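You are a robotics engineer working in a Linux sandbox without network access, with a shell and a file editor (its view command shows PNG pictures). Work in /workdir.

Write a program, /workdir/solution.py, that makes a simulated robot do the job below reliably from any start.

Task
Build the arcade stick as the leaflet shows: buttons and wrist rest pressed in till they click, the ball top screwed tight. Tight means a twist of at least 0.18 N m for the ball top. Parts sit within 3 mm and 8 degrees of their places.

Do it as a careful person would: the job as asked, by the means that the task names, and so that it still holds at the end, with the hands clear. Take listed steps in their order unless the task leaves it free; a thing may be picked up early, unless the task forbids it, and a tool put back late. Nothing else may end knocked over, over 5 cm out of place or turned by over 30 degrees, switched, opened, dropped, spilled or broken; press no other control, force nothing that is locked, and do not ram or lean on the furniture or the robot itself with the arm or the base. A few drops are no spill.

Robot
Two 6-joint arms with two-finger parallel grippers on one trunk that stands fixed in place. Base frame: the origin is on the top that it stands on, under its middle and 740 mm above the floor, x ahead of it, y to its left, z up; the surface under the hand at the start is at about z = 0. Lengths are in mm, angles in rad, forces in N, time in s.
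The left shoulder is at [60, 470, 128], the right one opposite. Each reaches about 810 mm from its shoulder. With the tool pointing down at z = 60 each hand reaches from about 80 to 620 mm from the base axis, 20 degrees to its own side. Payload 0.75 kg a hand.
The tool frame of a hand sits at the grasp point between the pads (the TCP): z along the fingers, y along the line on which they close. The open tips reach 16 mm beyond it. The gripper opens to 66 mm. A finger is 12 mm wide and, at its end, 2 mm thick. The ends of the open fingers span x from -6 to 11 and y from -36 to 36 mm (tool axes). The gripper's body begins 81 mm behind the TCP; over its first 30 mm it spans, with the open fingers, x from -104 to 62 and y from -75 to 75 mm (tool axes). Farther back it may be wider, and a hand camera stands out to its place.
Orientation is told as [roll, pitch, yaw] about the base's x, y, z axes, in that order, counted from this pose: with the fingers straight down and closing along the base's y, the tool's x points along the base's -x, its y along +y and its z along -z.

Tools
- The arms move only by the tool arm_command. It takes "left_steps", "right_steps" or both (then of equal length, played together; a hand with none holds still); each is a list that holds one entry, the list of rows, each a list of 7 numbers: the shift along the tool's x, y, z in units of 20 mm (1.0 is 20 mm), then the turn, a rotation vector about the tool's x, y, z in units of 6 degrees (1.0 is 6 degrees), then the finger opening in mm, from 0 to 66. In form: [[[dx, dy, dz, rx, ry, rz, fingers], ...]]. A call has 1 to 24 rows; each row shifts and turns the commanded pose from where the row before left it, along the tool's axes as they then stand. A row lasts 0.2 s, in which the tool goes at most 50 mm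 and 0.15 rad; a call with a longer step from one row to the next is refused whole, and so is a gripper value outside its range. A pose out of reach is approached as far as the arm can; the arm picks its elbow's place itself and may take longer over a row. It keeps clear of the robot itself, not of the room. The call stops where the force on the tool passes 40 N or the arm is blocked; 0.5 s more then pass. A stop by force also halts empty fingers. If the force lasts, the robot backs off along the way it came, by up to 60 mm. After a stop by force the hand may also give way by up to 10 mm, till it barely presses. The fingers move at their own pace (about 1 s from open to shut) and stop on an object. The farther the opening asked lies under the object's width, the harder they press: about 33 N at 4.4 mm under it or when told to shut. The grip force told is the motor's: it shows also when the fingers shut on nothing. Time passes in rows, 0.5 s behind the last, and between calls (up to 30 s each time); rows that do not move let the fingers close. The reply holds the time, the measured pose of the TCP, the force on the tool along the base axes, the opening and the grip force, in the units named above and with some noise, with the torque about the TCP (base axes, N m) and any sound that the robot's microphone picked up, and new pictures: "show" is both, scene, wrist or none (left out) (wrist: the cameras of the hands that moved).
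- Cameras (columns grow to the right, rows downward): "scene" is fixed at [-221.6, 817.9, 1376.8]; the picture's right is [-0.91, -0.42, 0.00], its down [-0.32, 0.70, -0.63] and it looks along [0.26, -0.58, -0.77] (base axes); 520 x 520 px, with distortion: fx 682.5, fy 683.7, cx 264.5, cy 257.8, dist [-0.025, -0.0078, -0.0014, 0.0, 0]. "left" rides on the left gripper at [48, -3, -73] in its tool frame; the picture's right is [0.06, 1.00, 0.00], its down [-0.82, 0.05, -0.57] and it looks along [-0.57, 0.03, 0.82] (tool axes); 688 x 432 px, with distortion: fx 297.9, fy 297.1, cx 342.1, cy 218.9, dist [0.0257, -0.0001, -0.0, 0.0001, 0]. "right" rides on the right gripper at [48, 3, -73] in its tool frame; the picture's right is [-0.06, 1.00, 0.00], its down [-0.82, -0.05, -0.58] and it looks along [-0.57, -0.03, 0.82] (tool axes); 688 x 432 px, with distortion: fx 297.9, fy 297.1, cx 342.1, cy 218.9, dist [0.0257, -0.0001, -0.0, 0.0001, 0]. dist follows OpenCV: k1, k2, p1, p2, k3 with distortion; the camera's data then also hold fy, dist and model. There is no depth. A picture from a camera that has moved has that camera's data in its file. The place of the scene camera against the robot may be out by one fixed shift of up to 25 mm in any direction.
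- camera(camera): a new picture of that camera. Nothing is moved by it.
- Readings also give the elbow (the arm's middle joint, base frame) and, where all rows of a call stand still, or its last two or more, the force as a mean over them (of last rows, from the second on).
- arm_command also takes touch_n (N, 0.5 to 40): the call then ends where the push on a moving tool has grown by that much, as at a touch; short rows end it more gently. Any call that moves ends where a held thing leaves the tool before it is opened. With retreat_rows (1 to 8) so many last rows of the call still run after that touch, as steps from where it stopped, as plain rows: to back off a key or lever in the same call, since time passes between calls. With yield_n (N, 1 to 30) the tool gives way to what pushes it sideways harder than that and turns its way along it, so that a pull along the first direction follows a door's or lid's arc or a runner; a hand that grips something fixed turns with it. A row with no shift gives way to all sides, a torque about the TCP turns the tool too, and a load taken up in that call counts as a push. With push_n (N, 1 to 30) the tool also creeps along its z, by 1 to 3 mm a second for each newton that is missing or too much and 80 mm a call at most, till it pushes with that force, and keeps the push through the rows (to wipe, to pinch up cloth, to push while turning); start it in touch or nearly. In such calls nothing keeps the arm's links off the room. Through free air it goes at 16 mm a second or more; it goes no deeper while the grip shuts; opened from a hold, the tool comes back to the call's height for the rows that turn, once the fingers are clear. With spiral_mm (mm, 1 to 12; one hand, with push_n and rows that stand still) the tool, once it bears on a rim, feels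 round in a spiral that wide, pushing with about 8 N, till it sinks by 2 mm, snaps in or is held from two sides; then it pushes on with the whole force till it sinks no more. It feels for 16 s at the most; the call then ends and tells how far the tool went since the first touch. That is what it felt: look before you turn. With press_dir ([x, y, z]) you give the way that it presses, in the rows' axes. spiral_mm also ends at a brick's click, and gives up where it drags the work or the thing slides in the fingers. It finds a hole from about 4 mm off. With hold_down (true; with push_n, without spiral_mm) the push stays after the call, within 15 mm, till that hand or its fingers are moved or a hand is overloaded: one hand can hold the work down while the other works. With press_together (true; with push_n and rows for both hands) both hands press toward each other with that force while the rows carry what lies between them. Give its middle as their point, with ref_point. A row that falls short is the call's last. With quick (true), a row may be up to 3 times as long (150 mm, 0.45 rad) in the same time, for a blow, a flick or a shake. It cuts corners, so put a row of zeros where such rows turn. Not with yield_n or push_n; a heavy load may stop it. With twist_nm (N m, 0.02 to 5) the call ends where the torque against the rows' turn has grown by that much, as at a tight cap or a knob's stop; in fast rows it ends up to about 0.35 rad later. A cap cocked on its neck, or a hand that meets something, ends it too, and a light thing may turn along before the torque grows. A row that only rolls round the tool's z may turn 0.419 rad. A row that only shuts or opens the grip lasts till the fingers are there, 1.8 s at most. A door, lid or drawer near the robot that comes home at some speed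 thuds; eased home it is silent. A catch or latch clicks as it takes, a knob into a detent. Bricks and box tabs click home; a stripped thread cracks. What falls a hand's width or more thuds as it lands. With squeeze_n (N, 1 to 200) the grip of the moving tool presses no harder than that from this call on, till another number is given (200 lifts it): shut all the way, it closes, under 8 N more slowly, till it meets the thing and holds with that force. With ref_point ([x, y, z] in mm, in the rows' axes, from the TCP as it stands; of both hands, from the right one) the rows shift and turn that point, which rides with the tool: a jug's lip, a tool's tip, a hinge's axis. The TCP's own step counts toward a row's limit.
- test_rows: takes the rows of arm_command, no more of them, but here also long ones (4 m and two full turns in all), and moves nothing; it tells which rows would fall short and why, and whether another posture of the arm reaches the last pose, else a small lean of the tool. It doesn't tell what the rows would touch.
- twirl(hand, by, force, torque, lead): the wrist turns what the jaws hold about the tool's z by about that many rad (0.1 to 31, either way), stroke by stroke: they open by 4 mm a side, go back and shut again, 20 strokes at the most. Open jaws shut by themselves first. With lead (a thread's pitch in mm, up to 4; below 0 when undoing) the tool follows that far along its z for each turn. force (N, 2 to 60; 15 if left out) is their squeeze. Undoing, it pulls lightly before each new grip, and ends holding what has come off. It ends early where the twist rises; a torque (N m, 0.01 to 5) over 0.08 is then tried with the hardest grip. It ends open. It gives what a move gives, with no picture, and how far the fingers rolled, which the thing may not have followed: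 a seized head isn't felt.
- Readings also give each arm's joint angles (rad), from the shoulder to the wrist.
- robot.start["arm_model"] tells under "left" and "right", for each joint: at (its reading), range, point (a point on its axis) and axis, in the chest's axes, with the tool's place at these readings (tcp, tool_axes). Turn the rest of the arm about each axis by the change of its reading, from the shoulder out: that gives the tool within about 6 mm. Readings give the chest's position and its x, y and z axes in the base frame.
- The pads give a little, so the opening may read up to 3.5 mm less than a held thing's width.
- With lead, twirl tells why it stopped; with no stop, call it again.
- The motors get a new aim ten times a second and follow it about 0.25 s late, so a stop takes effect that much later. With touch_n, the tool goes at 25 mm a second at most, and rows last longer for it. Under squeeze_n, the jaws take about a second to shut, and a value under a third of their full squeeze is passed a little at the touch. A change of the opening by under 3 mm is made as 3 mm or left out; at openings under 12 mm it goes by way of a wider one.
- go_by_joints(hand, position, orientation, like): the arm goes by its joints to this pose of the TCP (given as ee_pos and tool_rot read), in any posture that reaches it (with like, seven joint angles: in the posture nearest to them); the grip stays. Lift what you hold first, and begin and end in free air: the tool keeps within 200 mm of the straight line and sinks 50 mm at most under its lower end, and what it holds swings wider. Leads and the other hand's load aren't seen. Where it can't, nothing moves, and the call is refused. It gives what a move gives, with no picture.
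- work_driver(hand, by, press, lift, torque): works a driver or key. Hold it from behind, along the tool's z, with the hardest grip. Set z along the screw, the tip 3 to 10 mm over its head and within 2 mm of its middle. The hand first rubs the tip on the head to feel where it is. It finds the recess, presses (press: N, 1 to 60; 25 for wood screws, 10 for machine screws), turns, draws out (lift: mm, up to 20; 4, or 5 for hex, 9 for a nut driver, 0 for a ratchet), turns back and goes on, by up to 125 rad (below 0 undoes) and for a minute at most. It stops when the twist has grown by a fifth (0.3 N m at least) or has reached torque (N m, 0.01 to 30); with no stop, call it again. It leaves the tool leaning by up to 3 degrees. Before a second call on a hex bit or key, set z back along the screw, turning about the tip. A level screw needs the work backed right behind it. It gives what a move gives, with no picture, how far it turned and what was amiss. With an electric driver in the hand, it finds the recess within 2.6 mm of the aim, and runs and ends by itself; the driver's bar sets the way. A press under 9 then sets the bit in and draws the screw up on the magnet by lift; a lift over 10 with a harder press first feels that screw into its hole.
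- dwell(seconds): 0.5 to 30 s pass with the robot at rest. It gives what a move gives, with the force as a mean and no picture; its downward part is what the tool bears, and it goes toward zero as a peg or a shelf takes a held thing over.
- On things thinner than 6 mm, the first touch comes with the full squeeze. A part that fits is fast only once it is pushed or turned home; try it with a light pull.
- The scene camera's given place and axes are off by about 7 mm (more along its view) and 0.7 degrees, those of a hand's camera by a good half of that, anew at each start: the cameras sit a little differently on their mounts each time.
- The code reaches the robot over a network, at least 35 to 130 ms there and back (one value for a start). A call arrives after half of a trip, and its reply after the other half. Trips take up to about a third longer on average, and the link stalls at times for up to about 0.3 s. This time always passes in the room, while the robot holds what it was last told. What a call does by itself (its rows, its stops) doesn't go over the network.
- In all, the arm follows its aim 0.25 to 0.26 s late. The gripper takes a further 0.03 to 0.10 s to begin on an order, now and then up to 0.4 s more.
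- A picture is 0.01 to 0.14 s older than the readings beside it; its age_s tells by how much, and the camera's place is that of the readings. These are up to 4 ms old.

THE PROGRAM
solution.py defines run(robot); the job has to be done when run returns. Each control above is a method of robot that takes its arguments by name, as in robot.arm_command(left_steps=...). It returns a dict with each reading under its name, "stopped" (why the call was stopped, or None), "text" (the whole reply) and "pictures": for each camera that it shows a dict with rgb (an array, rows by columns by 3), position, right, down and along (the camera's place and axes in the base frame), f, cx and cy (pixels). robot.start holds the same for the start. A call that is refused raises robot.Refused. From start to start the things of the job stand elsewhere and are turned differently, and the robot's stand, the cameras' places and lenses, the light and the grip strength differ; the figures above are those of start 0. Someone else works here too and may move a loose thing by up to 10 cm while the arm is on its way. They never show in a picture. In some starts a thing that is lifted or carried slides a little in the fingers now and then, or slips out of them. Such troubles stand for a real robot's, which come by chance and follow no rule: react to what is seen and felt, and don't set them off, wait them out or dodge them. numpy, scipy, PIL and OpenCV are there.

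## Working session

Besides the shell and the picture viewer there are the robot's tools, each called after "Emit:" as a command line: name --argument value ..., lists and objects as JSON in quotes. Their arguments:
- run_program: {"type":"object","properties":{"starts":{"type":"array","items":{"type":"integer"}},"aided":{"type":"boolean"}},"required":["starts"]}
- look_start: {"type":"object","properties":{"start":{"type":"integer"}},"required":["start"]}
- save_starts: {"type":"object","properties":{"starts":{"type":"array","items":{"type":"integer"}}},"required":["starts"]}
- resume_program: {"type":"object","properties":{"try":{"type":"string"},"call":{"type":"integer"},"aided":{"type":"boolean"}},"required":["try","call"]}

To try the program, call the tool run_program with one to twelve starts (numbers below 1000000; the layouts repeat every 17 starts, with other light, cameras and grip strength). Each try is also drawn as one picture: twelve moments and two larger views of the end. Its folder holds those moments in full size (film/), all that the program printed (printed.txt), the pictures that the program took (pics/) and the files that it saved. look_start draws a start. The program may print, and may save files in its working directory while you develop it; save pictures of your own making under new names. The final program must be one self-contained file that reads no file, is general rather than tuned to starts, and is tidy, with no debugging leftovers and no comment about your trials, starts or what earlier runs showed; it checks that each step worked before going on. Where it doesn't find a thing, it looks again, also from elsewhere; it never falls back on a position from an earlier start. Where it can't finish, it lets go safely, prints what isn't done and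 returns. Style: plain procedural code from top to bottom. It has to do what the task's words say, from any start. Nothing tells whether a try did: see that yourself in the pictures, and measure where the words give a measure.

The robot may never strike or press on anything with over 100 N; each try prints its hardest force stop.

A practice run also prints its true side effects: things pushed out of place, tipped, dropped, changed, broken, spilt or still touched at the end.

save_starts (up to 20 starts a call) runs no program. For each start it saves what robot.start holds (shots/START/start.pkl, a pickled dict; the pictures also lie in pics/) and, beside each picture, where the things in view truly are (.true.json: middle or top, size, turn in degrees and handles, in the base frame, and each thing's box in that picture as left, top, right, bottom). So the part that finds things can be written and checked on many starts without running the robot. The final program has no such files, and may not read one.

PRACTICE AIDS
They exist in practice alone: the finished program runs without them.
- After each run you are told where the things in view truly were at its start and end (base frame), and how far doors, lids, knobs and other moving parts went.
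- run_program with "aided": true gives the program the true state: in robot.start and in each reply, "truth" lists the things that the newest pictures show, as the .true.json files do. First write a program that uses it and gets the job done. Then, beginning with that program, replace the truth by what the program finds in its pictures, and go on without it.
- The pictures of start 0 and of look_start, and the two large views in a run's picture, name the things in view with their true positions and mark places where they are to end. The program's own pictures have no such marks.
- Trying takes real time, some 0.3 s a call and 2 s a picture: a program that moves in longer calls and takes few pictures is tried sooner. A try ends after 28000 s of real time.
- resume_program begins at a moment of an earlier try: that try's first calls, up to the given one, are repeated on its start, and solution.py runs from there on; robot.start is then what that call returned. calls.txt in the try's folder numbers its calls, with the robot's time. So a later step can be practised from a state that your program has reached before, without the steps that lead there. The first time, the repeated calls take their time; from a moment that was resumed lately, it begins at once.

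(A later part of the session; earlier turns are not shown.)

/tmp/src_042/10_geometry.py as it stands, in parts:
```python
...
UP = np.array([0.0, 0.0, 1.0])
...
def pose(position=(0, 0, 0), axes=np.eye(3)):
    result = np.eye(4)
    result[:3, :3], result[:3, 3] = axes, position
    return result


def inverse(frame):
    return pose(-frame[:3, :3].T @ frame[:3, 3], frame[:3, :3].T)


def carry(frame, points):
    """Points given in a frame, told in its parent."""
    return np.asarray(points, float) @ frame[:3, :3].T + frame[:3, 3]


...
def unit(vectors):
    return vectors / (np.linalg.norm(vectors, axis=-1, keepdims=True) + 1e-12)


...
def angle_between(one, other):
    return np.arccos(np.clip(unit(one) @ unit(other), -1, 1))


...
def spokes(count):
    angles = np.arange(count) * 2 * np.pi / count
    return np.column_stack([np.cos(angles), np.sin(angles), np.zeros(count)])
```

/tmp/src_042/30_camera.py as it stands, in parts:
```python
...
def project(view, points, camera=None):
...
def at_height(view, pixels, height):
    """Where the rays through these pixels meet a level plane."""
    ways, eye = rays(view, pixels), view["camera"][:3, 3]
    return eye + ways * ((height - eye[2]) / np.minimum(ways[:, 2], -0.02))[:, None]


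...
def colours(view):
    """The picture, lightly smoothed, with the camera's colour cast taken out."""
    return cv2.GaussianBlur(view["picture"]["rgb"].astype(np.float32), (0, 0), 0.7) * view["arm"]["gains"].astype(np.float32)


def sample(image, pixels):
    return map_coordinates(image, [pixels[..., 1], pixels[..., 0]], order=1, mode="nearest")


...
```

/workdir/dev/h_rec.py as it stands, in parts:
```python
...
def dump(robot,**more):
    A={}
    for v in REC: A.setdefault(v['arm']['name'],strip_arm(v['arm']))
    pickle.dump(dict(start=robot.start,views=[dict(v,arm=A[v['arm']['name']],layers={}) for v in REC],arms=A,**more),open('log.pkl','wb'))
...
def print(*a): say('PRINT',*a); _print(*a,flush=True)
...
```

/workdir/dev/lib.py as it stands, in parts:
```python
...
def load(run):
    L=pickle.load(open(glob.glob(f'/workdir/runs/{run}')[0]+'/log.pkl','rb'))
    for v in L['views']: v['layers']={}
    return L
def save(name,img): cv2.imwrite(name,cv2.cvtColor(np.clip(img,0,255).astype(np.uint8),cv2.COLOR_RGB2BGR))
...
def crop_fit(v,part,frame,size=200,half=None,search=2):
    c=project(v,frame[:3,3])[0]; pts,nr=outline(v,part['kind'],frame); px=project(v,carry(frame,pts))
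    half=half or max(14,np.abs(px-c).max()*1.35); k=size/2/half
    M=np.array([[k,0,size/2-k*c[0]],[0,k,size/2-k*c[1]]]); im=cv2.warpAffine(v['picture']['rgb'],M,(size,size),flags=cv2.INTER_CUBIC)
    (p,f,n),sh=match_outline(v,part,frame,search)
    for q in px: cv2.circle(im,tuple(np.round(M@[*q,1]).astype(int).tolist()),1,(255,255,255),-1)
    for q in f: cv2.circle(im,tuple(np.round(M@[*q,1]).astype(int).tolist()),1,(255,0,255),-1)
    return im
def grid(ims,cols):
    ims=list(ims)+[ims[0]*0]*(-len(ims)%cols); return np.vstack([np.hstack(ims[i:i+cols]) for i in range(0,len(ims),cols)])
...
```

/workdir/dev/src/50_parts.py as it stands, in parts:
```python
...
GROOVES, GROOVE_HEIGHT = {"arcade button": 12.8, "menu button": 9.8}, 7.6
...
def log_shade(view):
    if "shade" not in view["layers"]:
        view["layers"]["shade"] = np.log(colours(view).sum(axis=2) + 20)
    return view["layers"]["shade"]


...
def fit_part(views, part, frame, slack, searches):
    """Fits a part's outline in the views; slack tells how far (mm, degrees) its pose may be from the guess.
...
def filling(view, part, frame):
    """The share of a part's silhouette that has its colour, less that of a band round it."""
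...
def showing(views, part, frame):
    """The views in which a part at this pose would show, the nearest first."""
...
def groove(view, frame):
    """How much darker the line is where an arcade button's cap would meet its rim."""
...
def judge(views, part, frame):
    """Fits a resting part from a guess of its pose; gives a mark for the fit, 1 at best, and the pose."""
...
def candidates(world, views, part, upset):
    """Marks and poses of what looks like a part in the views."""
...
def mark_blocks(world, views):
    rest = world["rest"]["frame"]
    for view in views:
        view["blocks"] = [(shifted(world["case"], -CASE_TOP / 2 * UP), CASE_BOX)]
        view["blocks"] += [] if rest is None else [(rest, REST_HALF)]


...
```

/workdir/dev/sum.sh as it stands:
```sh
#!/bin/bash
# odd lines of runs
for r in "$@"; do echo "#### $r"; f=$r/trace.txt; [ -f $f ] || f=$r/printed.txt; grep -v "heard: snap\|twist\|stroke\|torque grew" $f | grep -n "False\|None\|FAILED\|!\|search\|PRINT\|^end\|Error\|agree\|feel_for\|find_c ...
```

Emit:
run_program --starts '[154,157,159,167]' --aided true

```text
start 154: the program ran to its end; ended at 924 s after 614 calls; force stops 0; side effects: none; picture: runs/045_start154/film.png
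truly, at the start (base frame, mm): arcade stick case middle [267.0, -155.0, 44.0], turned -89.0 degrees; lever sleeve middle [319.0, -327.0, 13.0], turned 133.0 degrees; dust disc middle [294.0, -390.0, 28.0], turned -62.0 degrees; arcade button middle [128.0, 25.0, 12.0], turned 14.0 degrees; arcade button middle [416.0, 53.0, 12.0], turned -150.0 degrees; arcade button middle [369.0, 115.0, 12.0], turned 174.0 degrees; arcade button middle [203.0, 22.0, 12.0], turned 77.0 degrees; arcade button middle [307.0, 172.0, 12.0], turned 129.0 degrees; arcade button middle [272.0, 44.0, 12.0], turned 30.0 degrees; menu button middle [148.0, 138.0, 12.0], turned -100.0 degrees; menu button middle [470.0, 142.0, 12.0], turned -42.0 degrees; wrist rest middle [439.0, -151.0, 8.0], turned -103.0 degrees; ball top middle [449.0, -297.0, 16.0], turned -145.0 degrees; peg holder middle [294.0, -390.0, 17.0], turned -62.0 degrees; leaflet middle [595.0, -176.0, 133.0], turned -91.0 degrees; solid state drive middle [325.0, 232.0, 54.0], turned -90.0 degrees
truly, at the end (base frame, mm): arcade stick case middle [265.0, -157.0, 44.0], turned -88.0 degrees; lever sleeve middle [270.0, -79.0, 63.0], turned -120.0 degrees; dust disc middle [270.0, -79.0, 51.0], turned -29.0 degrees; arcade button middle [258.0, -206.0, 46.0], turned 44.0 degrees; arcade button middle [260.0, -243.0, 46.0], turned -166.0 degrees; arcade button middle [243.0, -172.0, 46.0], turned 114.0 degrees; arcade button middle [298.0, -247.0, 46.0], turned 81.0 degrees; arcade button middle [281.0, -176.0, 46.0], turned -84.0 degrees; arcade button middle [297.0, -210.0, 46.0], turned 47.0 degrees; menu button middle [330.0, -109.0, 46.0], turned -38.0 degrees; menu button middle [331.0, -146.0, 46.0], turned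 64.0 degrees; wrist rest middle [199.0, -159.0, 54.0], turned -88.0 degrees; ball top middle [270.0, -79.0, 93.0], turned 162.0 degrees; peg holder middle [290.0, -391.0, 17.0], turned -62.0 degrees; solid state drive middle [325.0, 275.0, 54.0], turned -90.0 degrees; thumb nut middle [230.0, 318.0, 29.0], turned -90.0 degrees
The arcade stick is built.

start 157: the program ran to its end; ended at 592 s after 421 calls; force stops 0; side effects: none; picture: runs/045_start157/film.png
truly, at the start (base frame, mm): arcade stick case middle [317.0, -266.0, 44.0], turned -92.0 degrees; lever sleeve middle [196.0, -401.0, 13.0], turned 48.0 degrees; dust disc middle [388.0, -479.0, 28.0], turned -72.0 degrees; arcade button middle [333.0, 55.0, 12.0], turned -52.0 degrees; arcade button middle [341.0, -94.0, 12.0], turned -123.0 degrees; arcade button middle [452.0, 60.0, 12.0], turned 76.0 degrees; arcade button middle [450.0, -37.0, 12.0], turned -78.0 degrees; arcade button middle [204.0, 5.0, 12.0], turned -142.0 degrees; arcade button middle [138.0, -319.0, 12.0], turned 33.0 degrees; menu button middle [21.0, -84.0, 12.0], turned 65.0 degrees; menu button middle [264.0, -10.0, 12.0], turned 109.0 degrees; wrist rest middle [471.0, -201.0, 8.0], turned -93.0 degrees; ball top middle [163.0, -250.0, 16.0], turned -135.0 degrees; open computer frame middle [320.0, 495.0, 17.0], turned -90.0 degrees; leaflet middle [639.0, 495.0, 133.0], turned -90.0 degrees; memory bar middle [285.0, 305.0, 31.0], turned -90.0 degrees
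truly, at the end (base frame, mm): arcade stick case middle [317.0, -266.0, 44.0], turned -92.0 degrees; lever sleeve middle [196.0, -401.0, 13.0], turned 48.0 degrees; dust disc middle [388.0, -479.0, 28.0], turned -72.0 degrees; arcade button middle [333.0, -286.0, 46.0], turned -94.0 degrees; arcade button middle [269.0, -35.0, 12.0], turned -122.0 degrees; arcade button middle [452.0, 60.0, 12.0], turned 76.0 degrees; arcade button middle [450.0, -37.0, 12.0], turned -78.0 degrees; arcade button middle [204.0, 5.0, 12.0], turned -142.0 degrees; arcade button middle [345.0, -321.0, 46.0], turned 46.0 degrees; menu button middle [386.0, -223.0, 46.0], turned 21.0 degrees; menu button middle [385.0, -260.0, 46.0], turned -154.0 degrees; wrist rest middle [471.0, -201.0, 8.0], turned -93.0 degrees; ball top middle [140.0, -240.0, 16.0], turned -30.0 degrees; memory bar middle [285.0, 305.0, 31.0], turned -90.0 degrees; peg holder middle [388.0, -479.0, 17.0], turned -72.0 degrees; memory bar middle [285.0, 265.0, 31.0], turned -90.0 degrees
Stopped: the red arcade button could not be built in. Not built in: red arcade button, red arcade button, blue arcade button, yellow arcade button, wrist rest, sleeve, dust disc, ball top.

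start 159: the program ran to its end; ended at 1014 s after 655 calls; force stops 0; side effects: none; picture: runs/045_start159/film.png
truly, at the start (base frame, mm): arcade stick case middle [305.0, -154.0, 44.0], turned -87.0 degrees; dust disc middle [262.0, -394.0, 28.0], turned -73.0 degrees; arcade button middle [349.0, 58.0, 12.0], turned -39.0 degrees; arcade button middle [251.0, 170.0, 12.0], turned 104.0 degrees; arcade button middle [91.0, -62.0, 12.0], turned 7.0 degrees; arcade button middle [248.0, 97.0, 12.0], turned 59.0 degrees; arcade button middle [202.0, 35.0, 12.0], turned 58.0 degrees; menu button middle [111.0, 147.0, 12.0], turned -141.0 degrees; menu button middle [488.0, -10.0, 12.0], turned 35.0 degrees; wrist rest middle [443.0, -231.0, 8.0], turned 90.0 degrees; ball top middle [449.0, -400.0, 16.0], turned 106.0 degrees; solid state drive middle [325.0, 232.0, 54.0], turned -90.0 degrees; solid state drive middle [325.0, 275.0, 54.0], turned -90.0 degrees; processor middle [240.0, 255.0, 28.0], turned -90.0 degrees; thumb nut middle [324.0, 318.0, 29.0], turned -90.0 degrees; twin-fan graphics card middle [446.0, 318.0, 62.0], turned -90.0 degrees
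truly, at the end (base frame, mm): arcade stick case middle [300.0, -157.0, 44.0], turned -85.0 degrees; lever sleeve middle [301.0, -79.0, 63.0], turned 178.0 degrees; dust disc middle [301.0, -79.0, 51.0], turned -84.0 degrees; arcade button middle [318.0, -175.0, 46.0], turned -38.0 degrees; arcade button middle [335.0, -208.0, 46.0], turned -146.0 degrees; arcade button middle [279.0, -173.0, 46.0], turned 22.0 degrees; arcade button middle [338.0, -245.0, 46.0], turned 63.0 degrees; arcade button middle [297.0, -206.0, 46.0], turned 46.0 degrees; arcade button middle [300.0, -243.0, 46.0], turned -39.0 degrees; menu button middle [363.0, -106.0, 46.0], turned 159.0 degrees; menu button middle [366.0, -143.0, 46.0], turned 114.0 degrees; wrist rest middle [234.0, -163.0, 54.0], turned 95.0 degrees; ball top middle [301.0, -78.0, 93.0], turned 123.0 degrees; memory bar middle [285.0, 365.0, 31.0], turned -90.0 degrees; thumb nut middle [277.0, 318.0, 29.0], turned -90.0 degrees; thumb nut middle [230.0, 318.0, 29.0], turned -90.0 degrees
The arcade stick is built.

start 167: the program ran to its end; ended at 854 s after 588 calls; force stops 0; side effects: none; picture: runs/045_start167/film.png
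truly, at the start (base frame, mm): arcade stick case middle [308.0, -219.0, 44.0], turned -92.0 degrees; lever sleeve middle [222.0, -422.0, 13.0], turned -138.0 degrees; dust disc middle [329.0, -412.0, 28.0], turned -93.0 degrees; arcade button middle [273.0, 18.0, 12.0], turned 128.0 degrees; arcade button middle [552.0, 24.0, 12.0], turned -162.0 degrees; arcade button middle [238.0, 80.0, 12.0], turned -148.0 degrees; arcade button middle [119.0, -210.0, 12.0], turned -128.0 degrees; arcade button middle [357.0, -32.0, 12.0], turned 20.0 degrees; arcade button middle [442.0, -95.0, 12.0], turned 147.0 degrees; menu button middle [84.0, -156.0, 12.0], turned 83.0 degrees; menu button middle [310.0, 96.0, 12.0], turned -102.0 degrees; wrist rest middle [467.0, -244.0, 8.0], turned 104.0 degrees; ball top middle [242.0, -489.0, 16.0], turned 15.0 degrees; open computer frame middle [320.0, 545.0, 17.0], turned -90.0 degrees; memory bar middle [285.0, 355.0, 31.0], turned -90.0 degrees; twin-fan graphics card middle [446.0, 268.0, 62.0], turned -90.0 degrees
truly, at the end (base frame, mm): arcade stick case middle [306.0, -220.0, 44.0], turned -91.0 degrees; lever sleeve middle [315.0, -142.0, 63.0], turned -107.0 degrees; dust disc middle [315.0, -143.0, 51.0], turned -95.0 degrees; arcade button middle [297.0, -269.0, 46.0], turned 129.0 degrees; arcade button middle [296.0, -306.0, 46.0], turned -99.0 degrees; arcade button middle [334.0, -312.0, 46.0], turned -146.0 degrees; arcade button middle [283.0, -234.0, 46.0], turned 128.0 degrees; arcade button middle [321.0, -240.0, 46.0], turned -8.0 degrees; arcade button middle [335.0, -275.0, 46.0], turned -166.0 degrees; menu button middle [373.0, -176.0, 46.0], turned 36.0 degrees; menu button middle [373.0, -213.0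, 46.0], turned -41.0 degrees; wrist rest middle [240.0, -219.0, 54.0], turned 89.0 degrees; ball top middle [315.0, -142.0, 93.0], turned 24.0 degrees; memory bar middle [285.0, 355.0, 31.0], turned -90.0 degrees; peg holder middle [328.0, -413.0, 17.0], turned -93.0 degrees; memory bar middle [285.0, 315.0, 31.0], turned -90.0 degrees
The arcade stick is built.
```

```bash
cd /workdir; sed -n '/^== 4/,$p' runs/045_start157/trace.txt | cut -c1-200; N=22 dev/sum.sh runs/045_start154 runs/045_start159 runs/045_start167; grep -h slide_in runs/045*/trace.txt
```

```text
== 4 red arcade button call 212 t302 [ 161.7 -249.7   12.3]z[0.0, 0.0, 1.0]
 212/v42 plan_grasp right [ 0.  0. 30.] 53.00
 216/v44 look_closely None
 216/v44 pick False w65.9 None
 220/v46 follow_case True
 220/v46 search [ 161.6 -249.4   13.3]z[0.0, 0.0, 1.0]
 220/v46 plan_grasp right [  0.   0. 135.] 52.95
 222/v47 look_closely [ 162.7 -250.2   12.6]z[0.0, 0.0, 1.0]
 230/v47 pick True w33.2 [ 2.8  0.  16.4]z[-0.0, -0.0, -1.0]
 234/v48 measure_hold None
 234/v48 install False
 235/v49 measure_hold None
 235/v49 plan_setting [ 139.4 -237.6   28.9]z[0.0, 0.0, -1.0]
 241/v49 lower False [ 0.3  0.5 -0.2  0.  -0.1 -0.2] F[ 1.  -1.1 11.6]
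 244/v49 plan_grasp right [ 0.  0. 75.] 53.00
 248/v51 look_closely None
 248/v51 pick False w65.9 None
 252/v53 follow_case True
 252/v53 search [ 138.6 -238.8   13.2]z[0.0, 0.0, 1.0]
 252/v53 plan_grasp right [ 0.  0. 30.] 53.00
 256/v55 look_closely None
 256/v55 pick False w65.9 None
 260/v57 follow_case False
 260/v57 search [ 138.6 -238.8   13.1]z[0.0, 0.0, 1.0]
 260/v57 plan_grasp right [  0.   0. 120.] 53.00
 262/v58 look_closely [ 139.6 -239.6   12.6]z[0.0, 0.0, 1.0]
 267/v58 pick True w32.8 [ 2.9  0.  14.2]z[0.0, -0.0, -1.0]
 271/v59 measure_hold None
 271/v59 install False
 272/v60 measure_hold None
 272/v60 plan_setting [ 139.5 -237.4   26.7]z[-0.0, -0.0, -1.0]
 278/v60 lower False [-0.   0.4 -0.1 -0.1 -0.   0.2] F[ 0.5  0.4 10.1]
 281/v60 plan_grasp right [ 0.  0. 75.] 52.96
 283/v61 look_closely [ 138.3 -239.9   12.6]z[0.0, -0.0, 1.0]
 288/v61 pick True w32.8 [ 3.3  0.  15.4]z[0.0, 0.0, -1.0]
 292/v62 measure_hold None
 292/v62 install False
 293/v63 measure_hold None
 293/v63 plan_setting [ 139.7 -237.1   27.9]z[-0.0, -0.0, -1.0]
 299/v63 lower True [ 0.2 -1.3 -0.1 -0.4  0.1  0.2] F[-1.3 -1.1  4.4]
 302/v63 plan_grasp right [ 0.  0. 75.] 53.00
 304/v64 look_closely [ 138.4 -241.5   12.7]z[-0.0, -0.0, 1.0]
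 309/v64 pick True w33.2 [ 3.2  0.  15.1]z[-0.0, -0.0, -1.0]
 313/v65 measure_hold None
 313/v65 install False
 314/v66 measure_hold None
 314/v66 plan_setting [ 139.6 -237.3   27.6]z[0.0, 0.0, -1.0]
 320/v66 lower False [ 0.1 -0.5  0.1 -0.  -0.  -0.2] F[-0.4 -0.1  9.4]
 323/v66 plan_grasp right [ 0.  0. 75.] 52.97
 327/v68 look_closely None
 327/v68 pick False w65.9 None
 331/v70 follow_case False
 331/v70 search [ 138.6 -239.8   13.2]z[0.0, 0.0, 1.0]
 331/v70 plan_grasp right [ 0.  0. 30.] 53.00
 335/v72 look_closely None
 335/v72 pick False w65.9 None
 339/v74 follow_case True
 339/v74 search [ 138.8 -239.7   13.2]z[0.0, 0.0, 1.0]
 339/v74 plan_grasp right [  0.   0. 120.] 53.00
 341/v75 look_closely [ 139.9 -240.6   12.6]z[0.0, 0.0, 1.0]
 346/v75 pick True w32.8 [ 3.4  0.  15.5]z[-0.0, -0.0, -1.0]
 350/v76 measure_hold None
 350/v76 install False
 351/v77 measure_hold None
 351/v77 plan_setting [ 139.6 -237.1   28. ]z[0.0, 0.0, -1.0]
 357/v77 lower False [-1.2 -0.6  0.  -0.1  0.3 -0.1] F[-0.6 -1.2  8.8]
 360/v77 plan_grasp right [ 0.  0. 75.] 52.96
 362/v78 look_closely [ 137.  -240.9   12.6]z[-0.0, -0.0, 1.0]
 367/v78 pick True w32.8 [ 2.4  0.  14.9]z[0.0, 0.0, -1.0]
 371/v79 measure_hold None
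 371/v79 install False
 372/v80 measure_hold None
 372/v80 plan_setting [ 139.2 -237.9   27.4]z[-0.0, -0.0, -1.0]
 378/v80 lower True [-0.1 -1.5  0.2 -0.2 -0.   0.1] F[-0.9  1.2  2.2]
 381/v80 plan_grasp right [ 0.  0. 75.] 53.00
 383/v81 look_closely [ 138.2 -241.4   12.7]z[0.0, -0.0, 1.0]
 388/v81 pick True w33.2 [ 2.4  0.  15.2]z[-0.0, 0.0, -1.0]
 392/v82 measure_hold None
 392/v82 install False
 393/v83 measure_hold None
 393/v83 plan_setting [ 139.2 -238.    27.7]z[-0.0, 0.0, -1.0]
 399/v83 lower False [ 0.3 -0.1  0.3  0.1 -0.1 -0.1] F[ 0.4 -0.8 12.9]
 402/v83 plan_grasp right [ 0.  0. 75.] 52.98
 406/v85 look_closely None
 406/v85 pick False w65.9 None
 410/v87 follow_case False
 410/v87 search [ 138.8 -238.9   13.1]z[0.0, 0.0, 1.0]
 410/v87 plan_grasp right [ 0.  0. 30.] 53.00
 414/v89 look_closely None
 414/v89 pick False w65.9 None
PRINT Stopped: the red arcade button could not be built in. Not built in: red arcade button, red arcade button, blue arcade button, yellow arcade button, wrist rest, sleeve, dust disc, ball top.
end 421 591.7 317
#### runs/045_start154
15: 82/v21 look_closely None
16: 82/v21 pick False w66.0 None
18: 87/v23 search [467.2  65.2  12.7]z[0.0, 0.0, 1.0]
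120: 410/v50 lower False [-0.2  0.1  1.1  0.  -0.1  0. ] F[-1.8 -3.8  6.3]
162: 534/v63 lower False [-0.6 -0.4  6.4 -0.1 -0.   0.1] F[-2.3 -3.1 13.5]
168:PRINT The arcade stick is built.
169:end 614 923.9 430
#### runs/045_start159
7: 61/v18 lower False [ 1.7  1.4 16.1  0.3 -0.2 -0.3] F[0.3 1.2 7.4]
8:   ! 62 arm_command stopped in row 2 (right hand): it sank and bears again, or is held from two sides; the commanded pose is now the measured one
9: 62/v18 feel_for_seat [ 376.9 -110.4   77.1] F[-0.8 -1.   9.3] w25.4 the right tool went since the first touch: [-1.8, -2.5, -2.5] stopped in row 2 (right hand): it san
10: 64/v18 install False
13: 70/v19 lower False [0.  0.4 0.2 0.1 0.1 0. ] F[-0.9 -1.7 12.8]
52: 197/v29 pick False w53.0 None
137: 454/v51 lower False [ 0.2 -0.3 -0.2  0.   0.2  0. ] F[-0.4 -0.4  6.9]
139: 457/v51 travel FAILED right [ 128.6 -276.    75.5]z[0.0, 0.0, -1.0]
151: 498/v56 look_closely None
152: 498/v56 pick False w65.9 None
154: 502/v58 search [ 262.8 -397.6   28.3]z[0.0, 0.0, 1.0]
178: 570/v67 lower False [-0.6  0.1  5.9  0.1 -0.1  0.1] F[-0.4 -1.  11.9]
184:PRINT The arcade stick is built.
185:end 655 1014.0 472
#### runs/045_start167
133: 464/v50 lower False [-0.   0.5 26.4  0.1 -0.2  0. ] F[ 0.2  0.2 12.5]
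134:   ! 465 arm_command stopped in row 2 (right hand): it sank and bears again, or is held from two sides; the commanded pose is now the measured one
135: 465/v50 feel_for_seat [ 319.8 -141.8   66.4] F[-0.1  1.4  8.6] w36.7 the right tool went since the first touch: [0.5, -0.7, -21.6] stopped in row 2 (right hand): it 
153: 497/v57 lower False [-0.5 -0.2  6.5  0.1  0.  -0.1] F[-3.3 -4.8  7.2]
159:PRINT The arcade stick is built.
160:end 588 854.4 408
 416/v50 slide_in [ 207.4 -154.4   66.1] F[ -5.3 -15.5   3.2] w28.1 
 424/v48 slide_in [ 245.4 -155.6   69.1] F[-1.7 -7.8  4.1] w28.1 
 384/v44 slide_in [ 239.5 -211.1   67.2] F[-4.4 -9.9  5.9] w27.9 
```

```bash
cd /workdir; cat dev/t24.py; cat > /tmp/a.py <<'E'
exec(open('/workdir/dev/lib.py').read())
L=load('045_start157')
W,_=pickle.load(open('/workdir/runs/045_start157/state0.pkl','rb'))
for p in W['parts']: print(p['name'],None if p['frame'] is None else (p['frame'][:3,3],p['frame'][:3,2]))
V=[v for v in L['views'] if 'case' not in v]
print(len(V))
for p in W['parts']: p['frame']=None if p is not W['rest'] else p['frame']
mark_blocks(W,V)
ims=[]
for kind in('arcade button','ball top'):
    part=dict(kind=kind,colour='red')
    for m,f in candidates(W,V,part,False):
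        if m>0.3:
            vs=showing(V,part,f)
            print(kind,round(m,2),f[:3,3],[round(groove(v,f),3) for v in vs],[round(filling(v,part,f),2) for v in vs],[v['n'] for v in vs])
            row=[crop_fit(v,part,f,150) for v in vs]; ims+=row+[row[0]*0]*(4-len(row))
save('/tmp/a.png',grid(ims,8))
E
python3 /tmp/a.py
```

```text
# regression of find_parts on recorded surveys
exec(open('/workdir/dev/lib.py').read())
if os.environ.get('SRC'): exec(''.join(open(f).read() for f in sorted(glob.glob(os.environ['SRC']+'/*.py'))))
for d in sorted(sum([glob.glob(f'runs/{p}*/log.pkl') for p in sys.argv[1:]],[])):
    r=d.split('/')[1]
    if not os.path.exists(f'runs/{r}/state0.pkl'): continue
    L=load(r); W,c=pickle.load(open(f'runs/{r}/state0.pkl','rb')); V=[v for v in L['views'] if v['call']<=c][-17:]
    T={}
    for v in V:
        for t in v['truth']: T[(t['name'],*np.round(np.array(t['centre'][:2])/12))]=t
    ct=[t for t in T.values() if 'case' in t['name']][-1]; sh=np.r_[W['case'][:2,3]-ct['centre'][:2],0]
    for p in W['parts']: p['frame']=None; p.setdefault('proud',0.)
    W['board']=find_board(W,V); find_parts(W,V,W['parts']); out=[]
    for p in W['parts']:
        if p['frame'] is None: out.append(p['name']+' MISSING'); continue
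        C=np.array([t['centre'] for t in T.values() if p['kind'] in t['name']] or [[0,0,0]]); e=p['frame'][:3,3]-sh-C; e=e[np.linalg.norm(e,axis=1).argmin()]
        if np.linalg.norm(e)>6 or p['kind']=='ball top': out.append(f"{p['name']} {e}")
    print(r,'; '.join(out),flush=True)
white menu button (array([ 20.9, -84. ,  14.3]), array([0., 0., 1.]))
green menu button (array([264.2,  -9.9,  11.8]), array([0., 0., 1.]))
blue arcade button (array([332.1,  55.7,  12.7]), array([0., 0., 1.]))
yellow arcade button (array([340.2, -94.2,  11.9]), array([0., 0., 1.]))
red arcade button (array([452.3,  60.4,  11. ]), array([0., 0., 1.]))
red arcade button (array([449.4, -37.8,  11.4]), array([0., 0., 1.]))
blue arcade button (array([204. ,   6.2,   9.8]), array([0., 0., 1.]))
yellow arcade button (array([ 136.6, -318.6,   12. ]), array([0., 0., 1.]))
wrist rest (array([ 469.9, -202.4,    8. ]), array([0., 0., 1.]))
sleeve (array([ 194. , -401.3,   13.3]), array([0., 0., 1.]))
dust disc (array([ 386. , -480.3,   28.3]), array([0., 0., 1.]))
ball top (array([ 161.7, -250.2,   16.3]), array([0., 0., 1.]))
17
arcade button 0.85 [449.4 -37.8  11.4] [np.float32(0.119), np.float32(0.242), np.float32(0.0), np.float32(0.187)] [np.float64(0.89), np.float64(0.96), np.float64(0.92), np.float64(1.0)] [1, 0, 14, 4]
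arcade button 0.31 [ 161.4 -249.9   13.7] [np.float32(0.0), np.float32(0.0), np.float32(0.0), np.float32(0.021)] [np.float64(0.78), np.float64(0.78), np.float64(0.75), np.float64(0.98)] [8, 16, 14, 7]
arcade button 0.85 [452.3  60.4  11. ] [np.float32(0.19), np.float32(0.206), np.float32(0.243), np.float32(0.174)] [np.float64(0.8), np.float64(1.0), np.float64(0.87), np.float64(0.96)] [1, 10, 11, 9]
arcade button 0.31 [ 159.7 -248.1   10.2] [np.float32(0.044), np.float32(0.046), np.float32(0.003), np.float32(0.003)] [np.float64(0.74), np.float64(0.73), np.float64(0.76), np.float64(0.95)] [8, 16, 14, 7]
ball top 0.39 [449.5 -37.6  13. ] [np.float32(0.121), np.float32(0.207), np.float32(0.313), np.float32(0.157)] [np.float64(0.89), np.float64(0.98), np.float64(0.92), np.float64(1.0)] [1, 0, 14, 4]
ball top 0.94 [ 161.7 -250.2   16.3] [np.float32(0.0), np.float32(0.0), np.float32(0.0), np.float32(0.012)] [np.float64(1.0), np.float64(1.0), np.float64(1.0), np.float64(0.97)] [8, 16, 14, 7]
ball top 0.42 [451.2  61.6  15. ] [np.float32(0.176), np.float32(0.208), np.float32(0.142), np.float32(0.105)] [np.float64(1.0), np.float64(0.99), np.float64(1.0), np.float64(1.0)] [10, 11, 9, 12]
ball top 0.94 [ 161.7 -250.2   16.3] [np.float32(0.0), np.float32(0.0), np.float32(0.0), np.float32(0.012)] [np.float64(1.0), np.float64(1.0), np.float64(1.0), np.float64(0.97)] [8, 16, 14, 7]
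ball top 0.39 [450.5  61.   14.7] [np.float32(0.206), np.float32(0.232), np.float32(0.127), np.float32(0.141)] [np.float64(1.0), np.float64(1.0), np.float64(0.97), np.float64(1.0)] [10, 11, 9, 12]
```

View /tmp/a.png

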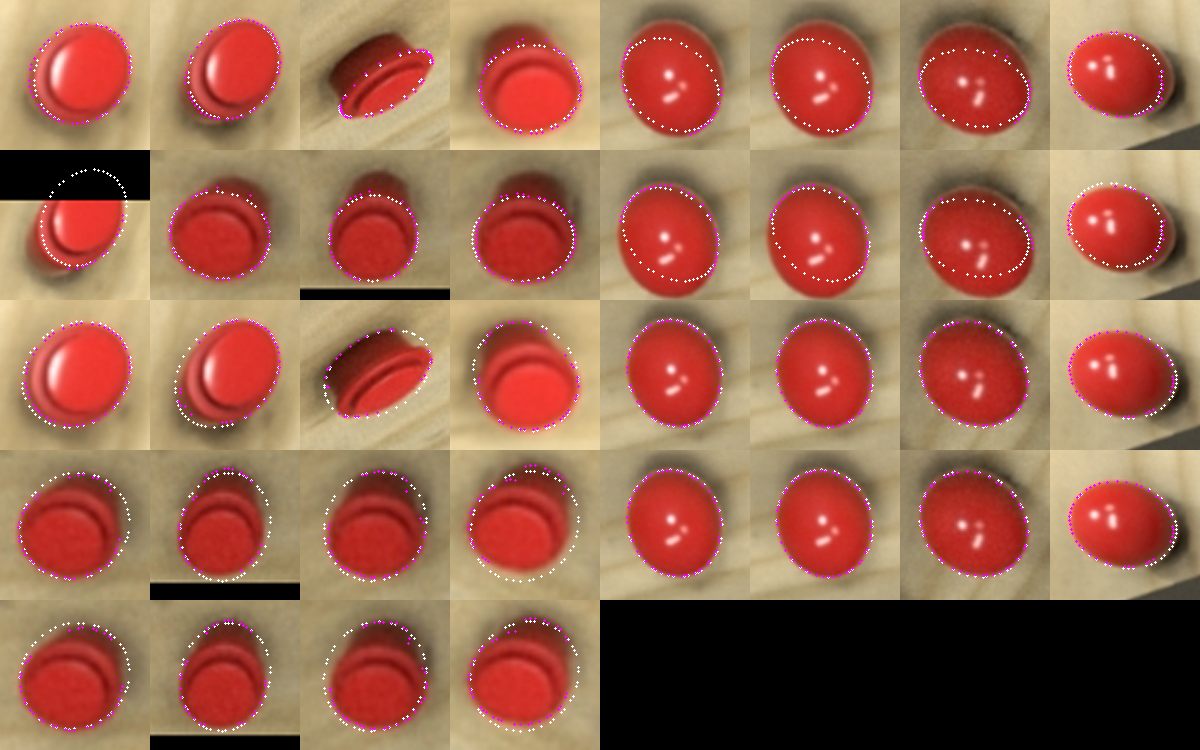

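```bash
cd /workdir; sed -n '/^== 2/,/^== 4/p' runs/045_start157/trace.txt | cut -c1-200; cat > /tmp/a.py <<'E'
exec(open('/workdir/dev/lib.py').read())
L=load('045_start157')
for i in (3,4):
    W,_=pickle.load(open(f'/workdir/runs/045_start157/state{i}.pkl','rb'))
    for p in W['parts']: print(i,p['name'],None if p['frame'] is None else (p['frame'][:3,3],p['frame'][:3,2]))
V=[v for v in L['views'][17:43] if v['by']=='sweep']
print([v['n'] for v in V])
for p in W['parts']: p['frame']=None if p is not W['rest'] else p['frame']
mark_blocks(W,V)
ims=[]
for kind in('arcade button','ball top'):
    part=dict(kind=kind,colour='red')
    for m,f in candidates(W,V,part,False):
        if m>0.2:
            vs=showing(V,part,f)
            print(kind,round(m,2),f[:3,3],np.round([groove(v,f) for v in vs],3).tolist(),np.round([filling(v,part,f) for v in vs],2).tolist(),[v['n'] for v in vs])
            row=[crop_fit(v,part,f,150) for v in vs]; ims+=row+[row[0]*0]*(4-len(row))
save('/tmp/a.png',grid(ims,8))
E
python3 /tmp/a.py
```

```text
== 2 blue arcade button call 111 t167 [332.1  55.7  12.7]z[0.0, 0.0, 1.0]
 111/v22 plan_grasp right [ 0. -9. 75.] 52.95
 115/v23 look_closely [333.1  54.3  12.8]z[0.0, 0.0, 1.0]
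 121/v23 pick True w31.5 [ 4.1  0.  14.3]z[-0.15, 0.0, -0.99]
 125/v24 measure_hold [ 3.7  0.  14.5]z[-0.15, 0.0, -0.99]
 125/v24 see_case [0.7 0.1 0.3] [ 0.3  0.1 -0. ]
 133/v24 lower True [0.1 0.8 9.6 0.  0.  0.1] F[0.7 0.6 2.1]
 135/v24 install True
 137/v25 see_case [0.8 0.1 0.2] [ 0.2  0.1 -0. ]
 137/v25 is_seated True
   ! 144 arm_command heard: snap
 145/v25 press True
 145/v25 make_fast True
== 3 yellow arcade button call 145 t214 [340.2 -94.2  11.9]z[0.0, 0.0, 1.0]
 145/v25 plan_grasp right [ 0.  0. 90.] 53.00
 153/v27 look_closely None
 153/v27 pick False w65.9 None
 158/v29 follow_case True
 180/v39 follow_case True
 180/v39 search [ 137.  -318.1   12. ]z[0.0, 0.0, 1.0]
 180/v39 plan_grasp right [ 0.  0. 60.] 53.00
 182/v40 look_closely [ 137.  -317.6   13.2]z[0.0, 0.0, 1.0]
 187/v40 pick True w31.5 [ 3.1  0.  16.2]z[0.0, 0.0, -1.0]
 191/v41 measure_hold [ 3.  -0.1 16.2]z[0.0, 0.0, -1.0]
 191/v41 see_case [0.6 0.2 0. ] [0.2 0.1 0.1]
 201/v41 lower True [ 0.4  0.4 10.8  0.1 -0.1  0.2] F[ 0.9  0.3 -0.1]
 203/v41 install True
 205/v42 see_case [0.7 0.3 0.2] [0.1 0.2 0. ]
 205/v42 is_seated True
   ! 211 arm_command heard: snap
 212/v42 press True
 212/v42 make_fast True
== 4 red arcade button call 212 t302 [ 161.7 -249.7   12.3]z[0.0, 0.0, 1.0]
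3 white menu button None
3 green menu button None
3 blue arcade button None
3 yellow arcade button (array([340.2, -94.2,  11.9]), array([0., 0., 1.]))
3 red arcade button (array([452.3,  60.4,  11. ]), array([0., 0., 1.]))
3 red arcade button (array([449.4, -37.8,  11.4]), array([0., 0., 1.]))
3 blue arcade button (array([204. ,   6.2,   9.8]), array([0., 0., 1.]))
3 yellow arcade button (array([ 136.6, -318.6,   12. ]), array([0., 0., 1.]))
3 wrist rest (array([ 469.9, -202.4,    8. ]), array([0., 0., 1.]))
3 sleeve (array([ 194. , -401.3,   13.3]), array([0., 0., 1.]))
3 dust disc (array([ 386. , -480.3,   28.3]), array([0., 0., 1.]))
3 ball top (array([ 161.7, -250.2,   16.3]), array([0., 0., 1.]))
4 white menu button None
4 green menu button None
4 blue arcade button None
4 yellow arcade button None
4 red arcade button (array([ 161.7, -249.7,   12.3]), array([0., 0., 1.]))
4 red arcade button (array([448.9, -38. ,  12.8]), array([0., 0., 1.]))
4 blue arcade button (array([204. ,   6.7,  10.7]), array([0., 0., 1.]))
4 yellow arcade button (array([268.6, -34.2,   9.5]), array([0., 0., 1.]))
4 wrist rest (array([ 469.9, -202.5,    8. ]), array([0., 0., 1.]))
4 sleeve (array([ 194.4, -401.3,   13. ]), array([0., 0., 1.]))
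4 dust disc (array([ 385.7, -480.1,   28.5]), array([0., 0., 1.]))
4 ball top None
[30, 31, 32, 33, 34, 35, 36, 37, 38, 39]
arcade button 0.84 [452.4  60.2  10. ] [0.23999999463558197, 0.17499999701976776, 0.18799999356269836, 0.1979999989271164] [0.97, 1.0, 0.92, 0.96] [35, 31, 33, 30]
arcade button 0.89 [448.9 -38.   12.8] [0.125, 0.18400000035762787, 0.1860000044107437, 0.16899999976158142] [0.91, 0.96, 0.96, 0.71] [35, 34, 38, 32]
arcade button 0.94 [ 161.7 -249.7   12.3] [0.11299999803304672, 0.16599999368190765, 0.08900000154972076, 0.03200000151991844] [1.0, 0.99, 0.98, 1.0] [37, 36, 39, 38]
arcade button 0.88 [449.5 -37.9  11.5] [0.12800000607967377, 0.21699999272823334, 0.1899999976158142, 0.18299999833106995] [0.91, 0.95, 0.98, 0.71] [35, 34, 38, 32]
arcade button 0.82 [452.2  60.2  10.1] [0.23600000143051147, 0.17800000309944153, 0.18700000643730164, 0.20000000298023224] [0.97, 1.0, 0.96, 0.96] [35, 31, 33, 30]
arcade button 0.94 [ 161.7 -249.7   12.3] [0.11299999803304672, 0.16599999368190765, 0.09000000357627869, 0.03099999949336052] [1.0, 0.99, 0.98, 1.0] [37, 36, 39, 38]
ball top 0.39 [450.9  61.2  14.1] [0.1720000058412552, 0.15800000727176666, 0.12700000405311584, 0.1809999942779541] [0.99, 1.0, 0.99, 0.99] [35, 31, 33, 30]
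ball top 0.41 [448.9 -38.3  14. ] [0.11900000274181366, 0.20800000429153442, 0.17800000309944153, 0.13699999451637268] [0.94, 0.98, 1.0, 0.96] [35, 34, 38, 32]
ball top 0.93 [ 161.7 -249.8   15.7] [0.13099999725818634, 0.16099999845027924, 0.04699999839067459, 0.0] [1.0, 0.99, 0.98, 1.0] [37, 36, 39, 38]
ball top 0.36 [449.1 -38.   14.2] [0.12099999934434891, 0.19099999964237213, 0.17299999296665192, 0.12999999523162842] [0.94, 0.98, 1.0, 0.98] [35, 34, 38, 32]
ball top 0.37 [450.1  60.2  14.7] [0.1940000057220459, 0.15600000321865082, 0.1770000010728836, 0.14499999582767487] [0.98, 0.98, 1.0, 0.96] [35, 31, 33, 30]
ball top 0.92 [ 161.7 -249.9   15.6] [0.12200000137090683, 0.15600000321865082, 0.054999999701976776, 0.0] [1.0, 0.99, 0.98, 1.0] [37, 36, 39, 38]
```

View /tmp/a.png

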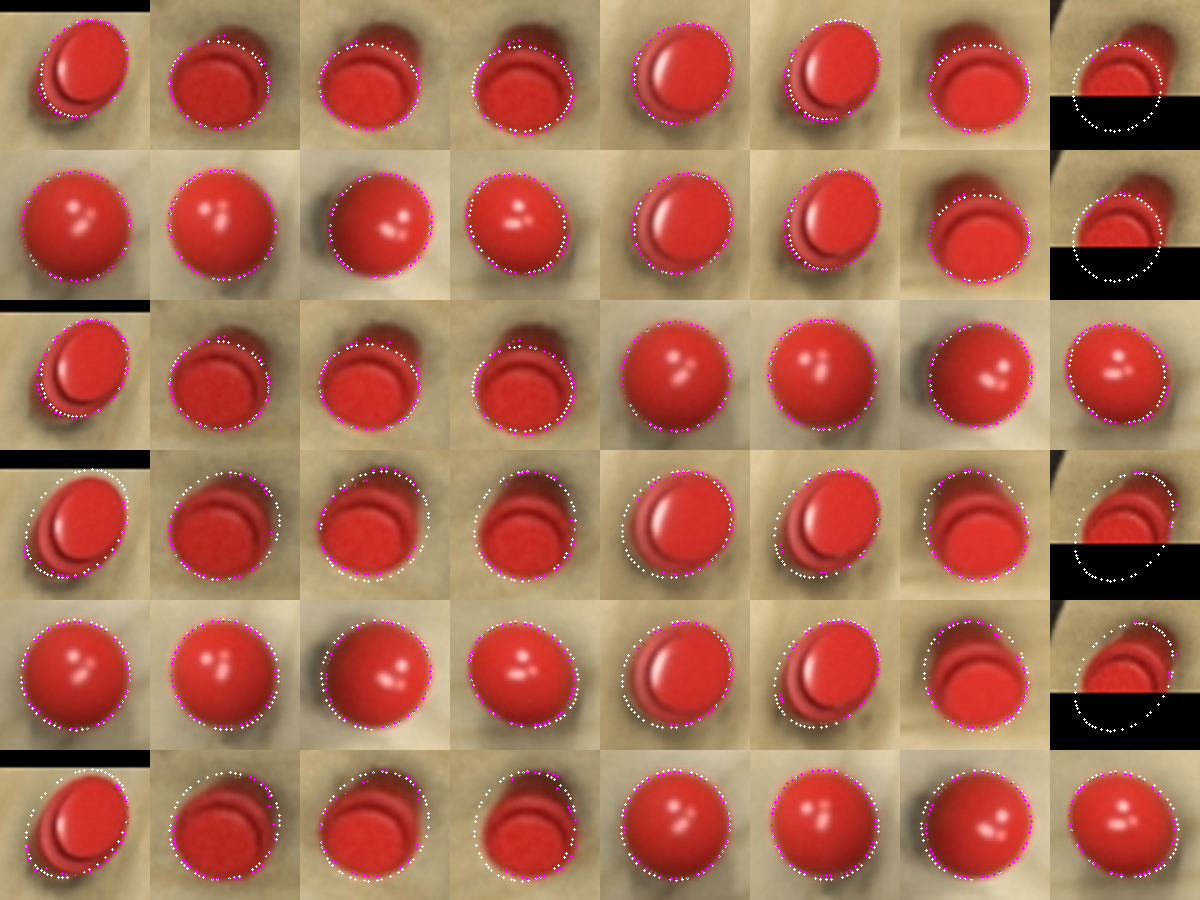

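```bash
cd /workdir; cat > dev/t25.py <<'E'
# collect polar patches of red buttons and the ball on the table
exec(open('/workdir/dev/lib.py').read())
out=[]
for d in sorted(glob.glob('runs/03[1-9]*/log.pkl')+glob.glob('runs/04*/log.pkl')):
    r=d.split('/')[1]
    if not os.path.exists(f'runs/{r}/state0.pkl'): continue
    L=load(r); W,c=pickle.load(open(f'runs/{r}/state0.pkl','rb'))
    ct=[t for v in L['views'][:17] for t in v['truth'] or [] if 'case' in t['name']]
    if not ct: continue
    sh=np.r_[W['case'][:2,3]-ct[-1]['centre'][:2],0]
    for v in L['views']:
        v['blocks']=()
        for t in v['truth'] or []:
            kind='ball top' if 'ball' in t['name'] else 'arcade button' if 'arcade button' in t['name'] else None
            if kind is None or t['centre'][2]>17 or (kind!='ball top' and t['tilt']>5): continue
            part=dict(kind=kind,colour='red'); f=pose(np.array(t['centre'])+sh)
            if not showing([v],part,f) or filling(v,part,f)<0.3: continue
            f=fit_part([v],part,f,(8,8,0,0,0,0),(12,7,4,2.5))[0]
            e=dict(run=r,n=v['n'],kind=kind,dist=np.linalg.norm(v['camera'][:3,3]-f[:3,3]),ang=np.degrees(angle_between(v['camera'][:3,3]-f[:3,3],UP)))
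            for as_ in('arcade button','ball top'):
                g=pose(at_height(v,project(v,f[:3,3]+(6*UP if kind!='ball top' else 0)),18.2 if as_!='ball top' else 16)[0]-(6*UP if as_!='ball top' else 0))
                m,g=judge([v],dict(kind=as_,colour='red'),g)
                e[as_]=(m,g)
            c=np.round(project(v,f[:3,3])[0]).astype(int); h=int(30*300/e['dist']*1.6)
            x0,y0=max(c[0]-h,0),max(c[1]-h,0)
            pic=dict(v['picture']); pic['rgb']=pic['rgb'][y0:c[1]+h,x0:c[0]+h].copy(); pic['cx']-=x0; pic['cy']-=y0
            e['view']=dict(picture=pic,camera=v['camera'],mount=v['mount'],width=v['width'],layers={},arm={'gains':v['arm']['gains']})
            out.append(e)
        v['layers']={}
    print(r,len(out),flush=True)
pickle.dump(out,open('dev/red.pkl','wb'))
E
time python3 dev/t25.py | tail -3
```

```text
045_start157 1347
045_start159 1382
045_start167 1412
real	1m10.637s
user	1m8.395s
sys	0m1.333s
```

```bash
cd /workdir; cat > dev/t26.py <<'E'
exec(open('/workdir/dev/lib.py').read())
E=pickle.load(open('dev/red.pkl','rb'))
def scan(view,frame,img,lo,hi,near=-0.2):
    eye = carry(inverse(frame), view["camera"][:3, 3])
    ways = spokes(36)[spokes(36) @ unit(eye * (1, 1, 0)) > near]
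    points = ways[:, None] * np.arange(lo, hi, 0.5)[:, None] + GROOVE_HEIGHT * UP
    return sample(img, project(view, carry(frame, points)).reshape(len(ways), -1, 2))
def dip(shade,k,pc):
    dips = np.minimum(np.maximum.accumulate(shade, axis=1), np.maximum.accumulate(shade[:, ::-1], axis=1)[:, ::-1]) - shade
    return np.percentile(dips[:, k:].max(axis=1), pc)
def old(v,f): return groove(v,f)
def red(v,f,pc=35,hi=16.6): 
    c=colours(v); return dip(scan(v,f,np.log(np.maximum(c[...,0]-c[...,1],0)+15),7,hi),5,pc)
def both(v,f,pc=35,hi=16.6):
    c=colours(v); a=scan(v,f,np.log(np.maximum(c[...,0]-c[...,1],0)+15),7,hi); b=scan(v,f,log_shade(v),7,hi)
    D=lambda s:np.minimum(np.maximum.accumulate(s, axis=1), np.maximum.accumulate(s[:, ::-1], axis=1)[:, ::-1]) - s
    return np.percentile(np.minimum(D(a),D(b))[:,5:].max(axis=1),pc)
def short(v,f): return dip(scan(v,f,log_shade(v),7,15.1),5,35)
F=dict(old=old,red=red,red50=lambda v,f:red(v,f,50),both=both,both50=lambda v,f:both(v,f,50),short=short)
for lo,hi in((0,160),(160,330),(330,450),(450,900)):
  for name,fn in F.items():
    s=''
    for kind in('arcade button','ball top'):
        S=[e for e in E if e['kind']==kind and lo<e['dist']<hi and e['ang']<60]
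        x=np.array([fn(e['view'],e['arcade button' if kind!='ball top' else np.random.choice(['arcade button','ball top'])][1]) for e in S])
        s+=f" {kind} n{len(x)} {np.round(np.percentile(x,[1,5,20,50,80,95,99]),3).tolist()}"
    print(lo,name.ljust(7),s)
E
python3 dev/t26.py
```

```text
0 old      arcade button n74 [0.111, 0.176, 0.261, 0.359, 0.423, 0.497, 0.528] ball top n92 [0.006, 0.007, 0.019, 0.031, 0.051, 0.116, 0.139]
0 red      arcade button n74 [0.053, 0.155, 0.199, 0.24, 0.299, 0.34, 0.395] ball top n92 [0.0, 0.0, 0.0, 0.0, 0.0, 0.004, 0.009]
0 red50    arcade button n74 [0.175, 0.211, 0.245, 0.284, 0.344, 0.407, 0.478] ball top n92 [0.0, 0.0, 0.0, 0.0, 0.0, 0.007, 0.017]
0 both     arcade button n74 [0.006, 0.117, 0.15, 0.215, 0.284, 0.329, 0.383] ball top n92 [0.0, 0.0, 0.0, 0.0, 0.0, 0.0, 0.008]
0 both50   arcade button n74 [0.101, 0.148, 0.196, 0.262, 0.317, 0.375, 0.411] ball top n92 [0.0, 0.0, 0.0, 0.0, 0.0, 0.002, 0.011]
0 short    arcade button n74 [0.001, 0.122, 0.193, 0.28, 0.345, 0.417, 0.45] ball top n92 [0.0, 0.0, 0.006, 0.014, 0.026, 0.038, 0.044]
160 old      arcade button n155 [0.004, 0.019, 0.234, 0.37, 0.501, 0.637, 0.783] ball top n192 [0.0, 0.0, 0.0, 0.013, 0.067, 0.121, 0.186]
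160 red      arcade button n155 [0.0, 0.0, 0.069, 0.156, 0.259, 0.39, 0.454] ball top n192 [0.0, 0.0, 0.0, 0.0, 0.0, 0.001, 0.009]
160 red50    arcade button n155 [0.0, 0.003, 0.126, 0.194, 0.318, 0.419, 0.492] ball top n192 [0.0, 0.0, 0.0, 0.0, 0.0, 0.004, 0.019]
160 both     arcade button n155 [0.0, 0.0, 0.056, 0.148, 0.258, 0.367, 0.427] ball top n192 [0.0, 0.0, 0.0, 0.0, 0.0, 0.0, 0.004]
160 both50   arcade button n155 [0.0, 0.0, 0.123, 0.193, 0.318, 0.408, 0.465] ball top n192 [0.0, 0.0, 0.0, 0.0, 0.0, 0.0, 0.009]
160 short    arcade button n155 [0.002, 0.017, 0.165, 0.301, 0.425, 0.582, 0.745] ball top n192 [0.0, 0.0, 0.0, 0.001, 0.012, 0.031, 0.059]
330 old      arcade button n315 [0.038, 0.098, 0.158, 0.226, 0.297, 0.394, 0.489] ball top n189 [0.0, 0.0, 0.0, 0.003, 0.044, 0.115, 0.149]
330 red      arcade button n315 [0.0, 0.0, 0.0, 0.0, 0.038, 0.132, 0.213] ball top n189 [0.0, 0.0, 0.0, 0.0, 0.0, 0.0, 0.0]
330 red50    arcade button n315 [0.0, 0.0, 0.0, 0.009, 0.084, 0.194, 0.281] ball top n189 [0.0, 0.0, 0.0, 0.0, 0.0, 0.0, 0.006]
330 both     arcade button n315 [0.0, 0.0, 0.0, 0.0, 0.028, 0.099, 0.213] ball top n189 [0.0, 0.0, 0.0, 0.0, 0.0, 0.0, 0.0]
330 both50   arcade button n315 [0.0, 0.0, 0.0, 0.008, 0.079, 0.171, 0.251] ball top n189 [0.0, 0.0, 0.0, 0.0, 0.0, 0.0, 0.0]
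330 short    arcade button n315 [0.0, 0.057, 0.118, 0.183, 0.249, 0.346, 0.479] ball top n189 [0.0, 0.0, 0.0, 0.0, 0.004, 0.023, 0.043]
450 old      arcade button n56 [0.037, 0.167, 0.229, 0.298, 0.376, 0.458, 0.541] ball top n55 [0.0, 0.0, 0.0, 0.0, 0.007, 0.024, 0.029]
450 red      arcade button n56 [0.0, 0.0, 0.0, 0.014, 0.088, 0.137, 0.172] ball top n55 [0.0, 0.0, 0.0, 0.0, 0.0, 0.0, 0.0]
450 red50    arcade button n56 [0.0, 0.0, 0.014, 0.044, 0.155, 0.19, 0.238] ball top n55 [0.0, 0.0, 0.0, 0.0, 0.0, 0.0, 0.0]
450 both     arcade button n56 [0.0, 0.0, 0.0, 0.012, 0.088, 0.137, 0.172] ball top n55 [0.0, 0.0, 0.0, 0.0, 0.0, 0.0, 0.0]
450 both50   arcade button n56 [0.0, 0.0, 0.014, 0.044, 0.155, 0.19, 0.238] ball top n55 [0.0, 0.0, 0.0, 0.0, 0.0, 0.0, 0.0]
450 short    arcade button n56 [0.036, 0.074, 0.175, 0.223, 0.274, 0.393, 0.473] ball top n55 [0.0, 0.0, 0.0, 0.0, 0.0, 0.0, 0.002]
```

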